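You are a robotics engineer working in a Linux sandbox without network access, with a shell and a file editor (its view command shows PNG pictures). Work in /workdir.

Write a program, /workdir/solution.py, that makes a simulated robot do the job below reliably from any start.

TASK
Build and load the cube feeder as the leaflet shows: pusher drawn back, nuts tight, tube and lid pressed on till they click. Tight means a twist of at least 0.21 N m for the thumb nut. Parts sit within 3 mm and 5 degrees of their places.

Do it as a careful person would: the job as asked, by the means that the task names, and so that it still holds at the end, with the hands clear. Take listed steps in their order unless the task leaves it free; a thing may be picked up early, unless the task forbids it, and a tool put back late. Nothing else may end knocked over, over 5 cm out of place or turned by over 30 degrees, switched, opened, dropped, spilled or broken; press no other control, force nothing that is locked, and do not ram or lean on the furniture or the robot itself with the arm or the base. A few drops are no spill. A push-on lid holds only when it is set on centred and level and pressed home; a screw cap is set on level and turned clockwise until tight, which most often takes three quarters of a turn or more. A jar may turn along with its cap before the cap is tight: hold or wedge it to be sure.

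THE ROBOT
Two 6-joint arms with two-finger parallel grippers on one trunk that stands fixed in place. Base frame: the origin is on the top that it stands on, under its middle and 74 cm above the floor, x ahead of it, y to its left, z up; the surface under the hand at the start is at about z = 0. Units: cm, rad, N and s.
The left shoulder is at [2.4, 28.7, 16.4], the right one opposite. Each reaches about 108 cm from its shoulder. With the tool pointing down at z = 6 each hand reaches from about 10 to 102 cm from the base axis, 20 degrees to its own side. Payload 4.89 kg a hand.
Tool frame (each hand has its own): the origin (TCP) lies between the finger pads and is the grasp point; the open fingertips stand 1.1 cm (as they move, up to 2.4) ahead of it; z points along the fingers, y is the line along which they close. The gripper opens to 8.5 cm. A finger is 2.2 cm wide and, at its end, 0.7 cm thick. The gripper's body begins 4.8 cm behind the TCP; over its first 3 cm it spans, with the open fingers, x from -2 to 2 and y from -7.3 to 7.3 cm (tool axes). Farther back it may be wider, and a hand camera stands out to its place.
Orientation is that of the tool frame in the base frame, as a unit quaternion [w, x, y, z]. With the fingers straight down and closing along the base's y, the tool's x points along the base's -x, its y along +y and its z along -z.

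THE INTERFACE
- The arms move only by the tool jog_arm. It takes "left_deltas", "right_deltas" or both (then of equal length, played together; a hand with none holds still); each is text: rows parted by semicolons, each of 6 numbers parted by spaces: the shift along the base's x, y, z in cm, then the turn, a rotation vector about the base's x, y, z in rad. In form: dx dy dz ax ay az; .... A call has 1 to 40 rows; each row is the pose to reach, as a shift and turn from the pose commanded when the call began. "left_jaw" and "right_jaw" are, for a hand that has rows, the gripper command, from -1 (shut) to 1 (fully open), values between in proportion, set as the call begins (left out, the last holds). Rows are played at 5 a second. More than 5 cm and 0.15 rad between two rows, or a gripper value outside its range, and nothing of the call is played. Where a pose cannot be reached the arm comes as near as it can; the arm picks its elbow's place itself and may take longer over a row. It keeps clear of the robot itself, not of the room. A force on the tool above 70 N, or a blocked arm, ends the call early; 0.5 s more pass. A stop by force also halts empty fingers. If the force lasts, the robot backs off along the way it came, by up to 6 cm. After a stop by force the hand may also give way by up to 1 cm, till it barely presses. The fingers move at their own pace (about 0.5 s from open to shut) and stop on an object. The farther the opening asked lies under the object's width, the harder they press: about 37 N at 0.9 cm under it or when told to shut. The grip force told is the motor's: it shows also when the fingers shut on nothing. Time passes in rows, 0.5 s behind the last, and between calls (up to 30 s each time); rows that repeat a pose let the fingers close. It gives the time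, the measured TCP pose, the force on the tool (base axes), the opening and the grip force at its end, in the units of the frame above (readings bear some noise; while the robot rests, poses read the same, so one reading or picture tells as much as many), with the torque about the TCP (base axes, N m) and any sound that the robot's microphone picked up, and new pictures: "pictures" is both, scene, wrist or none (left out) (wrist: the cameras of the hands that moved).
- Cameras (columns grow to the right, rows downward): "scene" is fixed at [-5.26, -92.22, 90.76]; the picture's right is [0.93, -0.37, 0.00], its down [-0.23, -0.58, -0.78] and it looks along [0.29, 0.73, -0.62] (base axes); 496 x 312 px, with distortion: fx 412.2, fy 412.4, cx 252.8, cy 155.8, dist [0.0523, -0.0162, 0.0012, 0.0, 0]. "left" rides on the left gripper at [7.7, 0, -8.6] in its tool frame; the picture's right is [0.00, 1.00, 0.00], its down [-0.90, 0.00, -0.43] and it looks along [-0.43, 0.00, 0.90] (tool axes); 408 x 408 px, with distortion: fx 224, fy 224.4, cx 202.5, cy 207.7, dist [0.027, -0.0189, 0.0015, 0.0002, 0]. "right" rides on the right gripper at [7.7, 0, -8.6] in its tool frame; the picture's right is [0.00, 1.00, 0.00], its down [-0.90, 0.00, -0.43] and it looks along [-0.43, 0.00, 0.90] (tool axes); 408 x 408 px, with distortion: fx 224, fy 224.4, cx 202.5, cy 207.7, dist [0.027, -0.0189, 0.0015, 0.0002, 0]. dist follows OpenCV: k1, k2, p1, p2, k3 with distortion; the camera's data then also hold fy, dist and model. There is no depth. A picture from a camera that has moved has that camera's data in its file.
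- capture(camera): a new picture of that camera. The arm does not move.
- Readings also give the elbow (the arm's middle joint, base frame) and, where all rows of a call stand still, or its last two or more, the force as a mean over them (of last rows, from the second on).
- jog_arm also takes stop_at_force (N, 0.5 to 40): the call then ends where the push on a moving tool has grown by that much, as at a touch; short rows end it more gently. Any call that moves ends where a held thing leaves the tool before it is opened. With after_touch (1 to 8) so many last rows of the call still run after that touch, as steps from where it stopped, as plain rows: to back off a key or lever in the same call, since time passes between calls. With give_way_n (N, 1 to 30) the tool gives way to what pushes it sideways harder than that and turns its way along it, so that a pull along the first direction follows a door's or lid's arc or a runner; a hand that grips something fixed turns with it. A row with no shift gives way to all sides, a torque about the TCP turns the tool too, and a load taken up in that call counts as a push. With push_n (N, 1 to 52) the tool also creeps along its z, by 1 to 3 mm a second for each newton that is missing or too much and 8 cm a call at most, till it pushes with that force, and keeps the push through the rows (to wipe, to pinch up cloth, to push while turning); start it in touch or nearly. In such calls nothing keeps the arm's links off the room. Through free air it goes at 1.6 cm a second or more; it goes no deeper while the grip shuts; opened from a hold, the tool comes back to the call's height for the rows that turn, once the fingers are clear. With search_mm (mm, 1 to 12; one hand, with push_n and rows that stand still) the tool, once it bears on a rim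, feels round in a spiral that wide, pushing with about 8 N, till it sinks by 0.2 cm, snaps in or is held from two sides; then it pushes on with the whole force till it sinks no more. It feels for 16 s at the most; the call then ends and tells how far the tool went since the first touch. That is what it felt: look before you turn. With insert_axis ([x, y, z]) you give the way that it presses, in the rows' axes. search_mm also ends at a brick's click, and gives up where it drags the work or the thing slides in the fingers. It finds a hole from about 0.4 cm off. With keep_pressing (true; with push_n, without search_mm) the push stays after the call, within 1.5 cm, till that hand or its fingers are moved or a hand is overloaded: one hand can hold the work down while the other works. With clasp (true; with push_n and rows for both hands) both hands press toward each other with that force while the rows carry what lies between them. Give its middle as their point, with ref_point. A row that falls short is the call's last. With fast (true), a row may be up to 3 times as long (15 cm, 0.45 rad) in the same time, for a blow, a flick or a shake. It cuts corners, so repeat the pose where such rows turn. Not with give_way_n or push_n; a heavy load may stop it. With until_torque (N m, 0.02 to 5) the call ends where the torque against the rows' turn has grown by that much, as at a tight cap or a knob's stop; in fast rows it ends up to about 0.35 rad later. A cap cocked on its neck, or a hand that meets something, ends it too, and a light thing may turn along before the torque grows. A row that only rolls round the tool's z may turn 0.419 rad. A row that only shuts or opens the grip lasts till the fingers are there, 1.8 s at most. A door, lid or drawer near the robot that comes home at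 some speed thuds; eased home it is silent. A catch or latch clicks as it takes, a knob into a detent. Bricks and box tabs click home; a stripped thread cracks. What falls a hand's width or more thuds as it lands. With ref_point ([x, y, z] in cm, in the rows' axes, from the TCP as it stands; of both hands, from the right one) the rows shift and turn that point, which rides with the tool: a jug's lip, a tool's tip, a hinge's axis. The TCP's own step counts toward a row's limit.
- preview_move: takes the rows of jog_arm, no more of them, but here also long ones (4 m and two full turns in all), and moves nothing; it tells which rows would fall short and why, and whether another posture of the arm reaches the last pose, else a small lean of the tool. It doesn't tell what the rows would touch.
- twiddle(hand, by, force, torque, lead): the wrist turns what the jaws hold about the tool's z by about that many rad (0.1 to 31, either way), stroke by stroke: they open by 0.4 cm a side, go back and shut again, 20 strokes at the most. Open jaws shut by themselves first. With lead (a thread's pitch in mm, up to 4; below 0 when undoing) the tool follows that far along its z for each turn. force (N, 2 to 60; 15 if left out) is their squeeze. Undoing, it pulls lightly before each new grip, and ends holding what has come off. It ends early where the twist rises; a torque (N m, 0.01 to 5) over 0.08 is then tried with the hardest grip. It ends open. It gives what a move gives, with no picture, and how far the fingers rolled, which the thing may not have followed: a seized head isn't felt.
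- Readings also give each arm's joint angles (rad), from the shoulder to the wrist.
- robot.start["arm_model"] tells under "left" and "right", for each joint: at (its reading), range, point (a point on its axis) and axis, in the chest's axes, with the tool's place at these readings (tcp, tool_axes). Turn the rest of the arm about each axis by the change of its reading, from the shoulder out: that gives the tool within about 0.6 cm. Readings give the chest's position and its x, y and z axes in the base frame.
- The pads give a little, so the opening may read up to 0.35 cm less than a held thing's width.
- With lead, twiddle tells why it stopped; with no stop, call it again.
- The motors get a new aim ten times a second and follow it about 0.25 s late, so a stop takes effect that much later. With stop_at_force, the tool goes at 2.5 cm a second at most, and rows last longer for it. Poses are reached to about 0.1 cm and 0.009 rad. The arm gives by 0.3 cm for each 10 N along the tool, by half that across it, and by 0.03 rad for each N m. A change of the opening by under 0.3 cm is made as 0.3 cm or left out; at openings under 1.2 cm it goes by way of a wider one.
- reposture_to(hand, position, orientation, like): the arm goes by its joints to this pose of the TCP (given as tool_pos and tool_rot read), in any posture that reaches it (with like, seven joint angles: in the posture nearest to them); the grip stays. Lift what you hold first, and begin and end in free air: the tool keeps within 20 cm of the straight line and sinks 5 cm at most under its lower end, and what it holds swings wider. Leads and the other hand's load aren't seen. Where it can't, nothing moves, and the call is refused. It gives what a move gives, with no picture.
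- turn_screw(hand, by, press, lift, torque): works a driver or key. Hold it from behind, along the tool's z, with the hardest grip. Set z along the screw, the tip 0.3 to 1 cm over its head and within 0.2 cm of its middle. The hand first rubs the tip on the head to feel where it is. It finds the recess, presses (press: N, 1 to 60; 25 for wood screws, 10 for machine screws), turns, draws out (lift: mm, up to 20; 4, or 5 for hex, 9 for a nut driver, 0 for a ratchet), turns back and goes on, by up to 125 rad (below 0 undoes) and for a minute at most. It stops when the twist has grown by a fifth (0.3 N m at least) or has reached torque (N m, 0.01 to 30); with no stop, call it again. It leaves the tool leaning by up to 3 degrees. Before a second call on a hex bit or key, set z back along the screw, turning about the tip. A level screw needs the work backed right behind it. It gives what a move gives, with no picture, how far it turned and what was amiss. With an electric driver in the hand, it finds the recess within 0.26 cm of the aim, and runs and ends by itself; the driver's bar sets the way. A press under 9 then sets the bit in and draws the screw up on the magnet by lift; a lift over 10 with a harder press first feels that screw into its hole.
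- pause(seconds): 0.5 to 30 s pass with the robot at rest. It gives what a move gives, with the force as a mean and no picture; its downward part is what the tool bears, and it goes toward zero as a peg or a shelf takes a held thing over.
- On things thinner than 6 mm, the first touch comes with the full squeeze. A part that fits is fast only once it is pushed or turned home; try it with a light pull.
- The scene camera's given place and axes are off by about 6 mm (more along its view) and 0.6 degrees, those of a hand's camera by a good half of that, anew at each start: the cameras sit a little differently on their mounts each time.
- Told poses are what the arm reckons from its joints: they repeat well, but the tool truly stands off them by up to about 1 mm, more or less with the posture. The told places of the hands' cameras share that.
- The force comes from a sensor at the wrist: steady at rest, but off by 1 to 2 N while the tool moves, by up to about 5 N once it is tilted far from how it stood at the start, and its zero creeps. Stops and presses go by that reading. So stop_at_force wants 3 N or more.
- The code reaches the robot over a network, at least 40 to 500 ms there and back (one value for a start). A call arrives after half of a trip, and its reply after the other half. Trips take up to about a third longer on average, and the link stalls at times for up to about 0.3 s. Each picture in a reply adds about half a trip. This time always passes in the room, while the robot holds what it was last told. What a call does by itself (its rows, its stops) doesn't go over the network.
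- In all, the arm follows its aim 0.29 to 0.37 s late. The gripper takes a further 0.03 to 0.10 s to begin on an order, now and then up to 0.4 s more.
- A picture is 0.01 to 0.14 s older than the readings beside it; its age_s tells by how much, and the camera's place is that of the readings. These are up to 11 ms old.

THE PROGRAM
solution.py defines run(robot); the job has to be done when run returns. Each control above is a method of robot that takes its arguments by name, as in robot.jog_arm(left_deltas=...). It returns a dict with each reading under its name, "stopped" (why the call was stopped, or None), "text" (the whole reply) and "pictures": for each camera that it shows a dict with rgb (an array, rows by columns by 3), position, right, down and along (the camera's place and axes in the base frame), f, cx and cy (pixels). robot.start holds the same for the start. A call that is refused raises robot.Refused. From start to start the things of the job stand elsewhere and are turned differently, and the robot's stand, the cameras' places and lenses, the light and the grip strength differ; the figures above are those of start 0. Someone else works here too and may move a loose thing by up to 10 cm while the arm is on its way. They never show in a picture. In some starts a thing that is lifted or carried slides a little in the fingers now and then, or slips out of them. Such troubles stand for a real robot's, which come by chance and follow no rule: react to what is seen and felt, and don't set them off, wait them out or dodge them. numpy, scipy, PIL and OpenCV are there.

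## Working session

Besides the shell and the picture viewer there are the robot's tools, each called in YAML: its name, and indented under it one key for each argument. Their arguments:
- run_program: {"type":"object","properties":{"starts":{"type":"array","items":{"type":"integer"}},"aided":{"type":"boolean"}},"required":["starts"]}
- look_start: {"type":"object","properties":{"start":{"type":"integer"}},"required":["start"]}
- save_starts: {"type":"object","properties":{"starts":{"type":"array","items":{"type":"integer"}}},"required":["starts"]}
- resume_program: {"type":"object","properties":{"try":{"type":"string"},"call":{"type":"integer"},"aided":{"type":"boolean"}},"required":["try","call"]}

Start 0 reads:
time: 0.0
left_tool_pos: [54.02, 15.18, 29.82]
left_tool_rot: [0.0, 0.0, 1.0, -0.001]
left_force: [0.0, 0.0, 0.0]
left_ft_torque: [0.0, 0.0, 0.0]
left_grip_width: 8.51
left_finger_force: 0.0
left_joint angles: [0.262, 0.103, 0.0, 1.588, 1.691, 1.569, 0.262]
left_elbow: [10.02, 40.2, 58.71]
right_tool_pos: [52.16, -20.67, 26.65]
right_tool_rot: [0.0, 0.0, 1.0, 0.0]
right_force: [0.0, 0.0, 0.0]
right_ft_torque: [0.0, 0.0, 0.0]
right_grip_width: 8.51
right_finger_force: 0.2
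right_joint angles: [0.166, 0.016, 0.0, 1.761, 1.777, 1.571, 0.166]
right_elbow: [6.61, -41.2, 58.87]
chest position: [-0.01, 0.0, 16.37]
chest axes: [[1.0, 0.0, 0.0], [0.0, 1.0, 0.0], [0.0, 0.0, 1.0]]
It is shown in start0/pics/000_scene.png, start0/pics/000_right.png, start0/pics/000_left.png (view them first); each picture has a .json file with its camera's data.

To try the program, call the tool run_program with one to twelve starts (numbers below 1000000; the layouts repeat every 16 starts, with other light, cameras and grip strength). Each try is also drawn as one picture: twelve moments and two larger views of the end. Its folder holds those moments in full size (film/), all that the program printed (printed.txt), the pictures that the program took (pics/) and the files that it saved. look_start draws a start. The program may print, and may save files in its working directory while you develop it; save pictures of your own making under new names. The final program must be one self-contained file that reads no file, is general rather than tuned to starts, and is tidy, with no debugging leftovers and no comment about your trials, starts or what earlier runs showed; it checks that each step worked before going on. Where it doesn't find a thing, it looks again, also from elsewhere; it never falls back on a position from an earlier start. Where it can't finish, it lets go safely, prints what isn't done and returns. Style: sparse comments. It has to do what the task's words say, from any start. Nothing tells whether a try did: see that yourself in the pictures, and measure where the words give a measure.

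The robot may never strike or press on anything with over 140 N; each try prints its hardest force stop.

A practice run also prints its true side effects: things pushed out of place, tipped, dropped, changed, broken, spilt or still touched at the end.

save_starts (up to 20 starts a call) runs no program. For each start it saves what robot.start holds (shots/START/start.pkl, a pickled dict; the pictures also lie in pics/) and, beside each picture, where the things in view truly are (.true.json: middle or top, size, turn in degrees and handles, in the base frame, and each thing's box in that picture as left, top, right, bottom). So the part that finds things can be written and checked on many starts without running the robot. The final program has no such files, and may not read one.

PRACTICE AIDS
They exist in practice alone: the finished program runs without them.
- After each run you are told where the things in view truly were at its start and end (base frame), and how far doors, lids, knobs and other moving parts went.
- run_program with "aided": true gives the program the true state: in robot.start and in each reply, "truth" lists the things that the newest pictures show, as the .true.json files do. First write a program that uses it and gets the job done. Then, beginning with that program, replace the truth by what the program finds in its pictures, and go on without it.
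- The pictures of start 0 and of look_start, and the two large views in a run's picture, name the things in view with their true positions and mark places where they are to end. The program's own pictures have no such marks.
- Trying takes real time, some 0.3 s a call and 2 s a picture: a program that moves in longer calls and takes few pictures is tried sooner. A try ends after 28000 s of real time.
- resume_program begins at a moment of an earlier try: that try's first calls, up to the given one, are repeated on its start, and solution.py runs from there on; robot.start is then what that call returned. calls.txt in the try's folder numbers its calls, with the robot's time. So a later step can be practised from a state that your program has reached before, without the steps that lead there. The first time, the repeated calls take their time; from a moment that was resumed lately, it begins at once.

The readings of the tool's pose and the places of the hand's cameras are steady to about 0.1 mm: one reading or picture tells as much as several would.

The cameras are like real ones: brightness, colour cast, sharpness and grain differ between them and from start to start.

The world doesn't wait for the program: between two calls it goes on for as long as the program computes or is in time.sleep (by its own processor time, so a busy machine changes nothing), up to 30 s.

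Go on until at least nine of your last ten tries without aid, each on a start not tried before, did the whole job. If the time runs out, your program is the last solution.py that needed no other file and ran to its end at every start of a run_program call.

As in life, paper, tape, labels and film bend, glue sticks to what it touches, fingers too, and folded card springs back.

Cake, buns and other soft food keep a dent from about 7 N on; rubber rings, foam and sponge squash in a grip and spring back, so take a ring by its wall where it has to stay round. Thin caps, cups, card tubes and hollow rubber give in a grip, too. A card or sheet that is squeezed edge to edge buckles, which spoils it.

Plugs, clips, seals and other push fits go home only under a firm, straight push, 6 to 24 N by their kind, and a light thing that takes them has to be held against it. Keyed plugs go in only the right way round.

```bash
cd /workdir; ls -laR . | head -60; for f in start0/pics/*.json; do echo $f; cat $f; echo; done; nproc; python3 -V
```

```text
.:
total 16
drwxr-xr-x  4 agent agent 4096 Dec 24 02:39 .
drwxr-xr-x 22 root  root  4096 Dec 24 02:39 ..
drwxr-xr-x  2 agent agent 4096 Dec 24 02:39 pics
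drwxr-xr-x  3 agent agent 4096 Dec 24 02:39 start0

./pics:
total 8
drwxr-xr-x 2 agent agent 4096 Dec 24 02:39 .
drwxr-xr-x 4 agent agent 4096 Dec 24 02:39 ..

./start0:
total 12
drwxr-xr-x 3 agent agent 4096 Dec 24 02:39 .
drwxr-xr-x 4 agent agent 4096 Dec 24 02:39 ..
drwxr-xr-x 2 agent agent 4096 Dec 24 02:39 pics

./start0/pics:
total 696
drwxr-xr-x 2 agent agent   4096 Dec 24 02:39 .
drwxr-xr-x 3 agent agent   4096 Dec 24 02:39 ..
-rw-r--r-- 1 agent agent    266 Jan  1  1970 000_left.json
-rw-r--r-- 1 agent agent 218228 Jan  1  1970 000_left.png
-rw-r--r-- 1 agent agent    270 Jan  1  1970 000_right.json
-rw-r--r-- 1 agent agent 248933 Jan  1  1970 000_right.png
-rw-r--r-- 1 agent agent    269 Jan  1  1970 000_scene.json
-rw-r--r-- 1 agent agent 218044 Jan  1  1970 000_scene.png
start0/pics/000_left.json
{"position": [46.26, 15.21, 38.42], "right": [0.0, 1.0, -0.0009], "down": [0.9029, 0.0004, 0.4299], "along": [0.4299, -0.0008, -0.9029], "f": 224.0, "cx": 202.5, "cy": 207.7, "fy": 224.4, "dist": [0.027, -0.0189, 0.0015, 0.0002, 0], "model": "radial", "age_s": 0.03}
start0/pics/000_right.json
{"position": [44.46, -20.58, 35.19], "right": [0.0008, 1.0, 0.0011], "down": [0.9033, -0.0012, 0.4291], "along": [0.4291, 0.0007, -0.9033], "f": 224.0, "cx": 202.5, "cy": 207.7, "fy": 224.4, "dist": [0.027, -0.0189, 0.0015, 0.0002, 0], "model": "radial", "age_s": 0.047}
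start0/pics/000_scene.json
{"position": [-5.26, -92.22, 90.76], "right": [0.9274, -0.3742, 0.0], "down": [-0.2328, -0.577, -0.7829], "along": [0.2929, 0.726, -0.6222], "f": 412.2, "cx": 252.8, "cy": 155.8, "fy": 412.4, "dist": [0.0523, -0.0162, 0.0012, 0.0, 0], "model": "radial", "age_s": 0.091}
2
Python 3.13.15
```

View /workdir/start0/pics/000_scene.png

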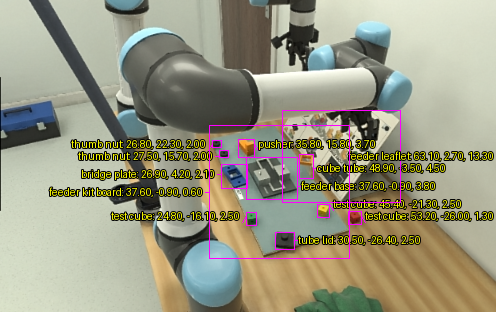

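View /workdir/start0/pics/000_right.png

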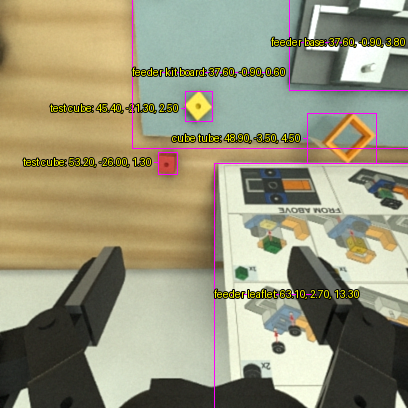

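View /workdir/start0/pics/000_left.png

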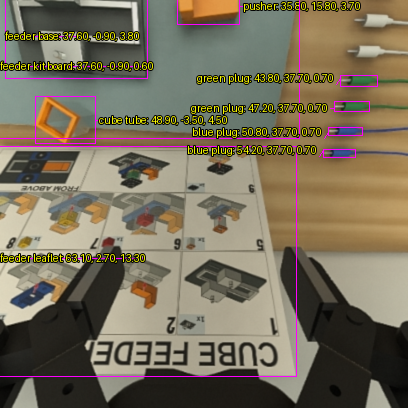

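save_starts:
  starts: [0,1,2,3,4,5,6,7,8,9,10,11,12,13,14,15]

```text
shots/0: start.pkl, pics/000_scene.true.json, pics/000_right.true.json, pics/000_left.true.json
shots/1: start.pkl, pics/000_scene.true.json, pics/000_right.true.json, pics/000_left.true.json
shots/2: start.pkl, pics/000_scene.true.json, pics/000_right.true.json, pics/000_left.true.json
shots/3: start.pkl, pics/000_scene.true.json, pics/000_right.true.json, pics/000_left.true.json
shots/4: start.pkl, pics/000_scene.true.json, pics/000_right.true.json, pics/000_left.true.json
start 5: the simulator could not run this start; take another
shots/6: start.pkl, pics/000_scene.true.json, pics/000_right.true.json, pics/000_left.true.json
shots/7: start.pkl, pics/000_scene.true.json, pics/000_right.true.json, pics/000_left.true.json
shots/8: start.pkl, pics/000_scene.true.json, pics/000_right.true.json, pics/000_left.true.json
shots/9: start.pkl, pics/000_scene.true.json, pics/000_right.true.json, pics/000_left.true.json
shots/10: start.pkl, pics/000_scene.true.json, pics/000_right.true.json, pics/000_left.true.json
shots/11: start.pkl, pics/000_scene.true.json, pics/000_right.true.json, pics/000_left.true.json
shots/12: start.pkl, pics/000_scene.true.json, pics/000_right.true.json, pics/000_left.true.json
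shots/13: start.pkl, pics/000_scene.true.json, pics/000_right.true.json, pics/000_left.true.json
shots/14: start.pkl, pics/000_scene.true.json, pics/000_right.true.json, pics/000_left.true.json
shots/15: start.pkl, pics/000_scene.true.json, pics/000_right.true.json, pics/000_left.true.json
```

```bash
cd /workdir; ls shots/0 shots/0/pics; for c in scene right left; do cat shots/0/pics/000_$c.true.json; echo; done; python3 -c "
import pickle
d=pickle.load(open('shots/0/start.pkl','rb'))
for k,v in d.items():
    if k=='pictures':
        for c,p in v.items(): print(c,{a:(b if a!='rgb' else b.shape) for a,b in p.items()})
    else: print(k,':',v)
"
```

```text
shots/0:
pics
start.pkl

shots/0/pics:
000_left.json
000_left.png
000_left.true.json
000_right.json
000_right.png
000_right.true.json
000_scene.json
000_scene.png
000_scene.true.json
{"time_s": 0.0, "things": [{"name": "feeder base", "centre": [37.6, -0.9, 3.8], "size": [16.8, 11.2, 5.2], "yaw": -92.0, "tilt": 0, "foot_top_z": [1.2, 6.4], "box": [246, 157, 297, 199]}, {"name": "pusher", "centre": [35.8, 15.8, 3.7], "size": [7.0, 2.8, 5.0], "yaw": 96.0, "tilt": 0, "foot_top_z": [1.2, 6.2], "box": [238, 139, 254, 157]}, {"name": "bridge plate", "centre": [26.9, 4.2, 2.1], "size": [4.8, 10.6, 1.8], "yaw": -175.0, "tilt": 0, "foot_top_z": [1.2, 3.0], "box": [221, 164, 247, 188]}, {"name": "test cube", "centre": [53.2, -26.0, 1.3], "size": [2.5, 2.5, 2.5], "yaw": 178.0, "tilt": 90, "foot_top_z": [0.0, 2.5], "box": [348, 211, 361, 224]}, {"name": "test cube", "centre": [45.4, -21.3, 2.5], "size": [2.5, 2.5, 2.5], "yaw": 41.0, "tilt": 0, "foot_top_z": [1.2, 3.7], "box": [317, 204, 329, 217]}, {"name": "test cube", "centre": [24.8, -16.1, 2.5], "size": [2.5, 2.5, 2.5], "yaw": 78.0, "tilt": 0, "foot_top_z": [1.2, 3.7], "box":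 [246, 212, 256, 225]}, {"name": "thumb nut", "centre": [27.5, 15.7, 2.0], "size": [3.0, 3.0, 1.5], "yaw": -2.0, "tilt": 0, "foot_top_z": [1.2, 2.7], "box": [219, 150, 228, 157]}, {"name": "thumb nut", "centre": [26.8, 22.3, 2.0], "size": [3.0, 3.0, 1.5], "yaw": 45.0, "tilt": 0, "foot_top_z": [1.2, 2.7], "box": [212, 140, 221, 147]}, {"name": "cube tube", "centre": [48.9, -3.5, 4.5], "size": [4.0, 4.0, 6.6], "yaw": -125.0, "tilt": 0, "foot_top_z": [1.2, 7.8], "box": [299, 154, 313, 178]}, {"name": "tube lid", "centre": [30.5, -26.4, 2.5], "size": [4.7, 4.7, 2.6], "yaw": -29.0, "tilt": 0, "foot_top_z": [1.2, 3.8], "box": [275, 232, 294, 249]}, {"name": "feeder leaflet", "centre": [63.1, 2.7, 13.3], "size": [42.0, 19.3, 26.5], "yaw": -90.0, "tilt": 0, "foot_top_z": [0.0, 26.5], "box": [282, 110, 400, 202]}, {"name": "feeder kit board", "centre": [37.6, -0.9, 0.6], "size": [56.0, 26.0, 1.2], "yaw": -92.0, "tilt": 0, "foot_top_z": [0.0, 1.2], "box": [209, 125, 349, 258]}, {"name": "blue plug", "centre": [54.2, 37.7, 0.7], "size": [1.3, 1.3, 5.1], "yaw": -15.0, "tilt": 90, "foot_top_z": [0.0, 1.3]}, {"name": "blue plug", "centre": [50.8, 37.7, 0.7], "size": [1.3, 1.3, 5.1], "yaw": -176.0, "tilt": 90, "foot_top_z": [0.0, 1.3]}, {"name": "green plug", "centre": [47.2, 37.7, 0.7], "size": [1.3, 1.3, 5.1], "yaw": -5.0, "tilt": 90, "foot_top_z": [0.0, 1.3]}, {"name": "green plug", "centre": [43.8, 37.7, 0.7], "size": [1.3, 1.3, 5.1], "yaw": -64.0, "tilt": 90, "foot_top_z": [0.0, 1.3]}]}
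{"time_s": 0.0, "things": [{"name": "feeder base", "centre": [37.6, -0.9, 3.8], "size": [16.8, 11.2, 5.2], "yaw": -92.0, "tilt": 0, "foot_top_z": [1.2, 6.4], "box": [289, -6, 416, 90]}, {"name": "pusher", "centre": [35.8, 15.8, 3.7], "size": [7.0, 2.8, 5.0], "yaw": 96.0, "tilt": 0, "foot_top_z": [1.2, 6.2]}, {"name": "bridge plate", "centre": [26.9, 4.2, 2.1], "size": [4.8, 10.6, 1.8], "yaw": -175.0, "tilt": 0, "foot_top_z": [1.2, 3.0]}, {"name": "test cube", "centre": [53.2, -26.0, 1.3], "size": [2.5, 2.5, 2.5], "yaw": 178.0, "tilt": 90, "foot_top_z": [0.0, 2.5], "box": [158, 152, 177, 174]}, {"name": "test cube", "centre": [45.4, -21.3, 2.5], "size": [2.5, 2.5, 2.5], "yaw": 41.0, "tilt": 0, "foot_top_z": [1.2, 3.7], "box": [185, 91, 212, 121]}, {"name": "test cube", "centre": [24.8, -16.1, 2.5], "size": [2.5, 2.5, 2.5], "yaw": 78.0, "tilt": 0, "foot_top_z": [1.2, 3.7]}, {"name": "thumb nut", "centre": [27.5, 15.7, 2.0], "size": [3.0, 3.0, 1.5], "yaw": -2.0, "tilt": 0, "foot_top_z": [1.2, 2.7]}, {"name": "thumb nut", "centre": [26.8, 22.3, 2.0], "size": [3.0, 3.0, 1.5], "yaw": 45.0, "tilt": 0, "foot_top_z": [1.2, 2.7]}, {"name": "cube tube", "centre": [48.9, -3.5, 4.5], "size": [4.0, 4.0, 6.6], "yaw": -125.0, "tilt": 0, "foot_top_z": [1.2, 7.8], "box": [307, 113, 376, 163]}, {"name": "tube lid", "centre": [30.5, -26.4, 2.5], "size": [4.7, 4.7, 2.6], "yaw": -29.0, "tilt": 0, "foot_top_z": [1.2, 3.8]}, {"name": "feeder leaflet", "centre": [63.1, 2.7, 13.3], "size": [42.0, 19.3, 26.5], "yaw": -90.0, "tilt": 0, "foot_top_z": [0.0, 26.5], "box": [214, 163, 417, 424]}, {"name": "feeder kit board", "centre": [37.6, -0.9, 0.6], "size": [56.0, 26.0, 1.2], "yaw": -92.0, "tilt": 0, "foot_top_z": [0.0, 1.2], "box": [132, -6, 417, 148]}, {"name": "blue plug", "centre": [54.2, 37.7,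 0.7], "size": [1.3, 1.3, 5.1], "yaw": -15.0, "tilt": 90, "foot_top_z": [0.0, 1.3]}, {"name": "blue plug", "centre": [50.8, 37.7, 0.7], "size": [1.3, 1.3, 5.1], "yaw": -176.0, "tilt": 90, "foot_top_z": [0.0, 1.3]}, {"name": "green plug", "centre": [47.2, 37.7, 0.7], "size": [1.3, 1.3, 5.1], "yaw": -5.0, "tilt": 90, "foot_top_z": [0.0, 1.3]}, {"name": "green plug", "centre": [43.8, 37.7, 0.7], "size": [1.3, 1.3, 5.1], "yaw": -64.0, "tilt": 90, "foot_top_z": [0.0, 1.3]}]}
{"time_s": 0.0, "things": [{"name": "feeder base", "centre": [37.6, -0.9, 3.8], "size": [16.8, 11.2, 5.2], "yaw": -92.0, "tilt": 0, "foot_top_z": [1.2, 6.4], "box": [5, -6, 147, 78]}, {"name": "pusher", "centre": [35.8, 15.8, 3.7], "size": [7.0, 2.8, 5.0], "yaw": 96.0, "tilt": 0, "foot_top_z": [1.2, 6.2], "box": [177, -6, 239, 24]}, {"name": "bridge plate", "centre": [26.9, 4.2, 2.1], "size": [4.8, 10.6, 1.8], "yaw": -175.0, "tilt": 0, "foot_top_z": [1.2, 3.0]}, {"name": "test cube", "centre": [53.2, -26.0, 1.3], "size": [2.5, 2.5, 2.5], "yaw": 178.0, "tilt": 90, "foot_top_z": [0.0, 2.5]}, {"name": "test cube", "centre": [45.4, -21.3, 2.5], "size": [2.5, 2.5, 2.5], "yaw": 41.0, "tilt": 0, "foot_top_z": [1.2, 3.7]}, {"name": "test cube", "centre": [24.8, -16.1, 2.5], "size": [2.5, 2.5, 2.5], "yaw": 78.0, "tilt": 0, "foot_top_z": [1.2, 3.7]}, {"name": "thumb nut", "centre": [27.5, 15.7, 2.0], "size": [3.0, 3.0, 1.5], "yaw": -2.0, "tilt": 0, "foot_top_z": [1.2, 2.7]}, {"name": "thumb nut", "centre": [26.8, 22.3, 2.0], "size": [3.0, 3.0, 1.5], "yaw": 45.0, "tilt": 0, "foot_top_z": [1.2, 2.7]}, {"name": "cube tube", "centre": [48.9, -3.5, 4.5], "size": [4.0, 4.0, 6.6], "yaw": -125.0, "tilt": 0, "foot_top_z": [1.2, 7.8], "box": [35, 96, 95, 143]}, {"name": "tube lid", "centre": [30.5, -26.4, 2.5], "size": [4.7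, 4.7, 2.6], "yaw": -29.0, "tilt": 0, "foot_top_z": [1.2, 3.8]}, {"name": "feeder leaflet", "centre": [63.1, 2.7, 13.3], "size": [42.0, 19.3, 26.5], "yaw": -90.0, "tilt": 0, "foot_top_z": [0.0, 26.5], "box": [-12, 146, 296, 376]}, {"name": "feeder kit board", "centre": [37.6, -0.9, 0.6], "size": [56.0, 26.0, 1.2], "yaw": -92.0, "tilt": 0, "foot_top_z": [0.0, 1.2], "box": [-12, -6, 299, 138]}, {"name": "blue plug", "centre": [54.2, 37.7, 0.7], "size": [1.3, 1.3, 5.1], "yaw": -15.0, "tilt": 90, "foot_top_z": [0.0, 1.3], "box": [323, 149, 355, 157]}, {"name": "blue plug", "centre": [50.8, 37.7, 0.7], "size": [1.3, 1.3, 5.1], "yaw": -176.0, "tilt": 90, "foot_top_z": [0.0, 1.3], "box": [328, 127, 362, 135]}, {"name": "green plug", "centre": [47.2, 37.7, 0.7], "size": [1.3, 1.3, 5.1], "yaw": -5.0, "tilt": 90, "foot_top_z": [0.0, 1.3], "box": [334, 101, 369, 111]}, {"name": "green plug", "centre": [43.8, 37.7, 0.7], "size": [1.3, 1.3, 5.1], "yaw": -64.0, "tilt": 90, "foot_top_z": [0.0, 1.3], "box": [340, 75, 377, 86]}]}
stopped : None
text : time: 0.0
left_tool_pos: [54.02, 15.18, 29.82]
left_tool_rot: [0.0, 0.0, 1.0, -0.001]
left_force: [0.0, 0.0, 0.0]
left_ft_torque: [0.0, 0.0, 0.0]
left_grip_width: 8.51
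left_finger_force: 0.0
left_joint angles: [0.262, 0.103, 0.0, 1.588, 1.691, 1.569, 0.262]
left_elbow: [10.02, 40.2, 58.71]
right_tool_pos: [52.16, -20.67, 26.65]
right_tool_rot: [0.0, 0.0, 1.0, 0.0]
right_force: [0.0, 0.0, 0.0]
right_ft_torque: [0.0, 0.0, 0.0]
right_grip_width: 8.51
right_finger_force: 0.2
right_joint angles: [0.166, 0.016, 0.0, 1.761, 1.777, 1.571, 0.166]
right_elbow: [6.61, -41.2, 58.87]
chest position: [-0.01, 0.0, 16.37]
chest axes: [[1.0, 0.0, 0.0], [0.0, 1.0, 0.0], [0.0, 0.0, 1.0]]
time : 0.0
left_tool_pos : [54.02, 15.18, 29.82]
left_tool_rot : [0.0, 0.0, 1.0, -0.001]
left_force : [0.0, 0.0, 0.0]
left_ft_torque : [0.0, 0.0, 0.0]
left_grip_width : 8.51
left_finger_force : 0.0
left_joint angles : [0.262, 0.103, 0.0, 1.588, 1.691, 1.569, 0.262]
left_elbow : [10.02, 40.2, 58.71]
right_tool_pos : [52.16, -20.67, 26.65]
right_tool_rot : [0.0, 0.0, 1.0, 0.0]
right_force : [0.0, 0.0, 0.0]
right_ft_torque : [0.0, 0.0, 0.0]
right_grip_width : 8.51
right_finger_force : 0.2
right_joint angles : [0.166, 0.016, 0.0, 1.761, 1.777, 1.571, 0.166]
right_elbow : [6.61, -41.2, 58.87]
chest position : [-0.01, 0.0, 16.37]
chest axes : [[1.0, 0.0, 0.0], [0.0, 1.0, 0.0], [0.0, 0.0, 1.0]]
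scene {'position': array([ -5.26, -92.22,  90.76]), 'right': array([ 0.9274, -0.3742,  0.    ]), 'down': array([-0.2328, -0.577 , -0.7829]), 'along': array([ 0.2929,  0.726 , -0.6222]), 'f': 412.2, 'cx': 252.8, 'cy': 155.8, 'fy': 412.4, 'dist': array([ 0.0523, -0.0162,  0.0012,  0.    ,  0.    ]), 'model': 'radial', 'age_s': 0.091, 'rgb': (312, 496, 3)}
right {'position': array([ 44.46, -20.58,  35.19]), 'right': array([8.0e-04, 1.0e+00, 1.1e-03]), 'down': array([ 0.9033, -0.0012,  0.4291]), 'along': array([ 4.291e-01,  7.000e-04, -9.033e-01]), 'f': 224.0, 'cx': 202.5, 'cy': 207.7, 'fy': 224.4, 'dist': array([ 0.027 , -0.0189,  0.0015,  0.0002,  0.    ]), 'model': 'radial', 'age_s': 0.047, 'rgb': (408, 408, 3)}
left {'position': array([46.26, 15.21, 38.42]), 'right': array([ 0.e+00,  1.e+00, -9.e-04]), 'down': array([9.029e-01, 4.000e-04, 4.299e-01]), 'along': array([ 4.299e-01, -8.000e-04, -9.029e-01]), 'f': 224.0, 'cx': 202.5, 'cy': 207.7, 'fy': 224.4, 'dist': array([ 0.027 , -0.0189,  0.0015,  0.0002,  0.    ]), 'model': 'radial', 'age_s': 0.03, 'rgb': (408, 408, 3)}
arm_model : {'left': {'at': [0.2618, 0.10315, 0.0, 1.58738, 1.69192, 1.56853, 0.2625], 'range': [[-2.96706, 2.96706], [-1.65806, 1.95477], [0.0, 0.0], [0.03491, 2.86234], [-1.15192, 4.76475], [-2.96706, 2.96706], [-3.05433, 3.05433]], 'point': [[6.0, 42.0, 0.0], [2.43, 28.67, 0.0], [2.43, 28.67, 0.0], [10.05, 40.19, 42.28], [47.64, 30.12, 37.59], [44.35, 17.85, 37.59], [54.02, 15.24, 27.61]], 'axis': [[0.0, 0.0, -1.0], [0.2588, 0.9659, 0.0], [0.0, 0.0, 0.0], [0.2588, 0.9659, 0.0], [-0.2588, -0.9659, 0.0], [0.9659, -0.2588, 0.0013], [-0.0007, 0.0025, 1.0]], 'slides': [False, False, False, False, False, False, False], 'tcp': [54.03, 15.2, 13.4], 'tool_axes': [[-1.0, -0.0008, -0.0007], [-0.0008, 1.0, -0.0025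], [0.0007, -0.0025, -1.0]]}, 'right': {'at': [0.16633, 0.01606, 0.0, 1.76139, 1.77727, 1.57097, 0.16616], 'range': [[-2.96706, 2.96706], [-1.65806, 1.95477], [0.0, 0.0], [0.03491, 2.86234], [-1.15192, 4.76475], [-2.96706, 2.96706], [-3.05433, 3.05433]], 'point': [[6.0, -42.0, 0.0], [3.72, -28.39, 0.0], [3.72, -28.39, 0.0], [6.56, -41.2, 42.5], [44.4, -34.85, 34.45], [42.29, -22.32, 34.45], [52.15, -20.67, 24.45]], 'axis': [[0.0, 0.0, 1.0], [-0.1655, 0.9862, 0.0], [0.0, 0.0, 0.0], [-0.1655, 0.9862, 0.0], [0.1655, -0.9862, 0.0], [-0.9862, -0.1655, 0.0002], [-0.0002, -0.0003, -1.0]], 'slides': [False, False, False, False, False, False, False], 'tcp': [52.15, -20.67, 10.25], 'tool_axes': [[-1.0, -0.0001, 0.0002], [-0.0001, 1.0, -0.0003], [-0.0002, -0.0003, -1.0]]}}
```

```bash
cd /workdir; cat > tab.py <<'E'
import json,glob
for s in range(16):
    try: t=json.load(open(f'shots/{s}/pics/000_scene.true.json'))['things']
    except: continue
    import pickle
    d=pickle.load(open(f'shots/{s}/start.pkl','rb'))
    print('==',s,d['left_tool_pos'],d['left_tool_rot'],d['right_tool_pos'],d['right_tool_rot'],d['pictures']['scene']['position'], d['chest position'])
    for x in t: print('   ',x['name'],x['centre'],x['size'],x['yaw'],x['tilt'])
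E
python3 tab.py
```

```text
== 0 [54.02, 15.18, 29.82] [0.0, 0.0, 1.0, -0.001] [52.16, -20.67, 26.65] [0.0, 0.0, 1.0, 0.0] [ -5.26 -92.22  90.76] [-0.01, 0.0, 16.37]
    feeder base [37.6, -0.9, 3.8] [16.8, 11.2, 5.2] -92.0 0
    pusher [35.8, 15.8, 3.7] [7.0, 2.8, 5.0] 96.0 0
    bridge plate [26.9, 4.2, 2.1] [4.8, 10.6, 1.8] -175.0 0
    test cube [53.2, -26.0, 1.3] [2.5, 2.5, 2.5] 178.0 90
    test cube [45.4, -21.3, 2.5] [2.5, 2.5, 2.5] 41.0 0
    test cube [24.8, -16.1, 2.5] [2.5, 2.5, 2.5] 78.0 0
    thumb nut [27.5, 15.7, 2.0] [3.0, 3.0, 1.5] -2.0 0
    thumb nut [26.8, 22.3, 2.0] [3.0, 3.0, 1.5] 45.0 0
    cube tube [48.9, -3.5, 4.5] [4.0, 4.0, 6.6] -125.0 0
    tube lid [30.5, -26.4, 2.5] [4.7, 4.7, 2.6] -29.0 0
    feeder leaflet [63.1, 2.7, 13.3] [42.0, 19.3, 26.5] -90.0 0
    feeder kit board [37.6, -0.9, 0.6] [56.0, 26.0, 1.2] -92.0 0
    blue plug [54.2, 37.7, 0.7] [1.3, 1.3, 5.1] -15.0 90
    blue plug [50.8, 37.7, 0.7] [1.3, 1.3, 5.1] -176.0 90
    green plug [47.2, 37.7, 0.7] [1.3, 1.3, 5.1] -5.0 90
    green plug [43.8, 37.7, 0.7] [1.3, 1.3, 5.1] -64.0 90
== 1 [65.73, 8.89, 29.12] [0.001, 0.0, 1.0, 0.0] [52.4, -33.18, 30.0] [-0.001, 0.0, 1.0, 0.0] [  8.97 -73.65  68.63] [-0.0, -0.01, 16.4]
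    feeder base [37.0, -10.0, 3.8] [16.8, 11.2, 5.2] -90.0 0
    pusher [28.8, 9.8, 3.7] [7.0, 2.8, 5.0] 129.0 0
    bridge plate [29.8, 20.3, 1.8] [4.8, 10.6, 1.8] 139.0 9
    test cube [30.4, -22.2, 2.5] [2.5, 2.5, 2.5] -120.0 0
    test cube [44.0, -21.6, 2.5] [2.5, 2.5, 2.5] 99.0 0
    test cube [32.6, -28.6, 2.5] [2.5, 2.5, 2.5] -6.0 0
    thumb nut [24.7, -3.0, 2.0] [3.0, 3.0, 1.5] -82.0 0
    thumb nut [45.7, -7.7, 2.0] [3.0, 3.0, 1.5] 11.0 0
    cube tube [47.4, -15.7, 4.5] [4.0, 4.0, 6.6] 27.0 0
    tube lid [51.1, -36.2, 2.1] [4.7, 4.7, 2.6] 14.0 16
    feeder leaflet [63.0, -10.0, 13.3] [42.0, 19.3, 26.5] -90.0 0
    blue plug [54.2, 27.7, 0.7] [1.3, 1.3, 5.1] -15.0 90
    blue plug [50.8, 27.7, 0.7] [1.3, 1.3, 5.1] -176.0 90
    green plug [47.2, 27.7, 0.7] [1.3, 1.3, 5.1] -5.0 90
    feeder kit board [37.0, -10.0, 0.6] [56.0, 26.0, 1.2] -90.0 0
    green plug [43.7, 27.7, 0.7] [1.3, 1.3, 5.1] -64.0 90
== 2 [51.15, 23.09, 29.41] [0.0, -0.001, 1.0, 0.0] [53.51, -30.34, 32.03] [0.0, 0.0, 1.0, 0.0] [  9.66 -73.59  62.42] [-0.02, 0.0, 16.38]
    feeder base [28.7, -5.6, 3.8] [16.8, 11.2, 5.2] 26.0 0
    pusher [44.4, 22.1, 3.7] [7.0, 2.8, 5.0] -37.0 0
    bridge plate [26.4, 18.2, 2.1] [4.8, 10.6, 1.8] 23.0 0
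    test cube [47.9, -30.5, 2.5] [2.5, 2.5, 2.5] -106.0 0
    test cube [38.4, -20.5, 2.5] [2.5, 2.5, 2.5] -61.0 0
    test cube [40.7, -28.7, 2.5] [2.5, 2.5, 2.5] 106.0 0
    thumb nut [40.7, 15.1, 2.0] [3.0, 3.0, 1.5] -73.0 0
    thumb nut [34.8, 12.5, 2.0] [3.0, 3.0, 1.5] -64.0 0
    cube tube [46.8, -8.3, 4.5] [4.0, 4.0, 6.6] -3.0 0
    tube lid [23.5, -19.5, 2.2] [4.7, 4.7, 2.6] 138.0 16
    blue plug [50.8, 32.7, 0.7] [1.3, 1.3, 5.1] -176.0 90
    blue plug [54.2, 32.7, 0.7] [1.3, 1.3, 5.1] -15.0 90
    green plug [47.2, 32.7, 0.7] [1.3, 1.3, 5.1] -5.0 90
    green plug [43.7, 32.7, 0.7] [1.3, 1.3, 5.1] -64.0 90
    white plug [40.2, 32.7, 0.7] [1.3, 1.3, 5.1] -5.0 90
    white plug [36.7, 32.7, 0.7] [1.3, 1.3, 5.1] -64.0 90
== 3 [51.27, 22.75, 33.99] [0.0, 0.0, 1.0, 0.0] [56.66, -25.81, 26.98] [0.0, 0.0, 1.0, 0.0] [  2.38 -81.87  40.6 ] [-0.0, -0.01, 16.4]
    feeder base [42.0, 2.5, 3.8] [16.8, 11.2, 5.2] 178.0 0
    pusher [28.4, 2.4, 3.7] [7.0, 2.8, 5.0] 87.0 0
    bridge plate [24.0, 22.7, 1.7] [4.8, 10.6, 1.8] -40.0 21
    test cube [40.3, -35.8, 1.3] [2.5, 2.5, 2.5] 17.0 90
    test cube [51.9, -22.1, 1.3] [2.5, 2.5, 2.5] 83.0 90
    test cube [30.4, -32.9, 2.5] [2.5, 2.5, 2.5] -43.0 0
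    thumb nut [38.5, 14.7, 2.0] [3.0, 3.0, 1.5] -72.0 0
    thumb nut [43.9, 24.2, 1.0] [3.0, 3.0, 1.5] -16.0 23
    cube tube [34.4, -23.4, 4.5] [4.0, 4.0, 6.6] 126.0 0
    tube lid [23.1, -29.1, 2.3] [4.7, 4.7, 2.6] -110.0 20
    feeder leaflet [63.0, -5.0, 13.3] [42.0, 19.3, 26.5] -90.0 0
    blue plug [50.8, 32.7, 0.7] [1.3, 1.3, 5.1] -176.0 90
    blue plug [54.2, 32.7, 0.7] [1.3, 1.3, 5.1] -15.0 90
    green plug [47.2, 32.7, 0.7] [1.3, 1.3, 5.1] -5.0 90
    green plug [43.8, 32.7, 0.7] [1.3, 1.3, 5.1] -64.0 90
    white plug [40.2, 32.7, 0.7] [1.3, 1.3, 5.1] -5.0 90
== 4 [52.55, 19.74, 33.61] [0.0, 0.0, 1.0, 0.0] [57.33, -23.17, 29.04] [0.0, 0.0, 1.0, 0.0] [ 12.08 -72.57  73.  ] [0.01, 0.01, 16.42]
    feeder base [37.0, -5.0, 3.8] [16.8, 11.2, 5.2] -90.0 0
    pusher [45.5, 13.5, 3.7] [7.0, 2.8, 5.0] -26.0 0
    bridge plate [23.6, 18.6, 2.0] [4.8, 10.6, 1.8] -80.0 12
    test cube [21.3, -30.6, 1.3] [2.5, 2.5, 2.5] 90.0 90
    test cube [45.4, -24.8, 2.5] [2.5, 2.5, 2.5] -40.0 0
    test cube [26.3, -9.1, 2.5] [2.5, 2.5, 2.5] 137.0 0
    thumb nut [24.7, 5.9, 2.0] [3.0, 3.0, 1.5] 166.0 0
    thumb nut [33.7, 23.8, 1.3] [3.0, 3.0, 1.5] 4.0 53
    cube tube [49.1, -6.9, 4.5] [4.0, 4.0, 6.6] -69.0 0
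    tube lid [50.8, -32.6, 2.1] [4.7, 4.7, 2.6] -151.0 15
    feeder leaflet [63.3, -6.4, 13.3] [42.0, 19.3, 26.5] -91.0 0
    blue plug [54.2, 32.7, 0.7] [1.3, 1.3, 5.1] -15.0 90
    blue plug [50.8, 32.7, 0.7] [1.3, 1.3, 5.1] -176.0 90
    green plug [47.2, 32.7, 0.7] [1.3, 1.3, 5.1] -5.0 90
    green plug [43.8, 32.7, 0.7] [1.3, 1.3, 5.1] -64.0 90
    white plug [40.2, 32.7, 0.7] [1.3, 1.3, 5.1] -5.0 90
== 6 [49.07, 27.26, 34.15] [0.0, 0.0, 1.0, 0.0] [62.81, -31.94, 28.01] [0.0, -0.001, 1.0, 0.0] [  2.47  13.95 104.51] [0.0, 0.0, 16.4]
    feeder base [32.9, 1.0, 3.8] [16.8, 11.2, 5.2] 5.0 0
    pusher [33.6, 28.5, 3.3] [7.0, 2.8, 5.0] 94.0 13
    bridge plate [23.9, 23.3, 2.1] [4.8, 10.6, 1.8] 99.0 0
    test cube [28.9, -28.3, 2.5] [2.5, 2.5, 2.5] -95.0 0
    test cube [44.7, -20.8, 2.5] [2.5, 2.5, 2.5] -63.0 0
    test cube [27.8, -22.2, 2.5] [2.5, 2.5, 2.5] -162.0 0
    thumb nut [34.6, 11.2, 2.0] [3.0, 3.0, 1.5] -107.0 0
    thumb nut [18.3, 4.0, 1.4] [3.0, 3.0, 1.5] -103.0 63
    cube tube [29.5, -10.4, 4.5] [4.0, 4.0, 6.6] -91.0 0
    tube lid [21.2, -12.2, 2.5] [4.7, 4.7, 2.6] -19.0 0
    blue plug [49.2, 37.7, 0.7] [1.3, 1.3, 5.1] -15.0 90
    blue plug [45.7, 37.7, 0.7] [1.3, 1.3, 5.1] -176.0 90
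    green plug [42.2, 37.7, 0.7] [1.3, 1.3, 5.1] -5.0 90
    green plug [38.7, 37.7, 0.7] [1.3, 1.3, 5.1] -64.0 90
    white plug [35.2, 37.7, 0.7] [1.3, 1.3, 5.1] -5.0 90
    feeder leaflet [58.0, 0.0, 13.3] [42.0, 19.3, 26.5] -90.0 0
== 7 [52.25, 20.42, 26.68] [0.0, 0.0, 1.0, 0.0] [56.19, -32.19, 26.97] [0.0, -0.001, 1.0, 0.0] [  8.15   3.92 102.51] [0.01, -0.02, 16.39]
    feeder base [42.4, -5.4, 3.8] [16.8, 11.2, 5.2] -5.0 0
    pusher [42.4, 21.8, 3.7] [7.0, 2.8, 5.0] 83.0 0
    bridge plate [23.5, 1.5, 2.0] [4.8, 10.6, 1.8] 175.0 23
    test cube [22.1, -30.2, 1.3] [2.5, 2.5, 2.5] -3.0 0
    test cube [34.8, -22.6, 2.5] [2.5, 2.5, 2.5] 73.0 0
    test cube [28.3, -11.6, 2.5] [2.5, 2.5, 2.5] -170.0 0
    thumb nut [27.7, 25.5, 0.8] [3.0, 3.0, 1.5] 50.0 0
    thumb nut [36.2, 26.4, 0.8] [3.0, 3.0, 1.5] -37.0 0
    cube tube [47.2, -17.4, 4.5] [4.0, 4.0, 6.6] -42.0 0
    tube lid [43.7, -31.8, 2.5] [4.7, 4.7, 2.6] -146.0 0
    blue plug [50.8, 32.7, 0.7] [1.3, 1.3, 5.1] -176.0 90
    blue plug [54.2, 32.7, 0.7] [1.3, 1.3, 5.1] -15.0 90
    green plug [47.2, 32.7, 0.7] [1.3, 1.3, 5.1] -5.0 90
    green plug [43.7, 32.7, 0.7] [1.3, 1.3, 5.1] -64.0 90
    white plug [40.2, 32.7, 0.7] [1.3, 1.3, 5.1] -5.0 90
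    white plug [36.7, 32.7, 0.7] [1.3, 1.3, 5.1] -64.0 90
== 8 [61.43, 33.52, 29.28] [0.0, 0.0, 1.0, 0.0] [53.78, -16.06, 27.2] [0.0, 0.0, 1.0, 0.0] [  9.18 -70.75  62.69] [-0.02, 0.01, 16.41]
    feeder base [33.5, 0.4, 3.8] [16.8, 11.2, 5.2] -19.0 0
    pusher [32.9, 32.8, 1.4] [7.0, 2.8, 5.0] 161.0 90
    bridge plate [45.8, 26.3, 2.1] [4.8, 10.6, 1.8] 68.0 0
    test cube [36.5, -26.7, 2.5] [2.5, 2.5, 2.5] -135.0 0
    test cube [34.0, -14.5, 2.5] [2.5, 2.5, 2.5] -98.0 0
    test cube [49.6, -26.7, 2.5] [2.5, 2.5, 2.5] 72.0 0
    thumb nut [23.1, 21.7, 1.3] [3.0, 3.0, 1.5] -74.0 52
    thumb nut [45.2, 16.5, 2.0] [3.0, 3.0, 1.5] 75.0 0
    cube tube [49.2, -8.2, 4.5] [4.0, 4.0, 6.6] -175.0 0
    tube lid [23.2, -21.8, 2.3] [4.7, 4.7, 2.6] -59.0 19
    feeder leaflet [63.3, 1.2, 13.3] [42.0, 19.3, 26.5] -91.0 0
    blue plug [54.2, 37.7, 0.7] [1.3, 1.3, 5.1] -15.0 90
    blue plug [50.8, 37.7, 0.7] [1.3, 1.3, 5.1] -176.0 90
    green plug [47.2, 37.7, 0.7] [1.3, 1.3, 5.1] -5.0 90
    green plug [43.8, 37.7, 0.7] [1.3, 1.3, 5.1] -64.0 90Traceback (most recent call last):
  File "/workdir/tab.py", line 8, in <module>
    for x in t: print('   ',x['name'],x['centre'],x['size'],x['yaw'],x['tilt'])
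                                                  ~^^^^^^^^
KeyError: 'size'
```

```bash
cd /workdir; python3 -c "
import cv2,numpy as np,glob
ims=[]
for s in range(16):
    im=cv2.imread(f'shots/{s}/pics/000_scene.png')
    if im is None: im=np.zeros((312,496,3),np.uint8)
    im=cv2.resize(im,(496,312))
    cv2.putText(im,str(s),(5,20),0,0.7,(0,0,255),2)
    ims.append(im)
cv2.imwrite('m.png',np.vstack([np.hstack(ims[i*4:i*4+4]) for i in range(4)]))
"
```

```text
[ WARN:0@0.072] global loadsave.cpp:275 findDecoder imread_('shots/5/pics/000_scene.png'): can't open/read file: check file path/integrity
```

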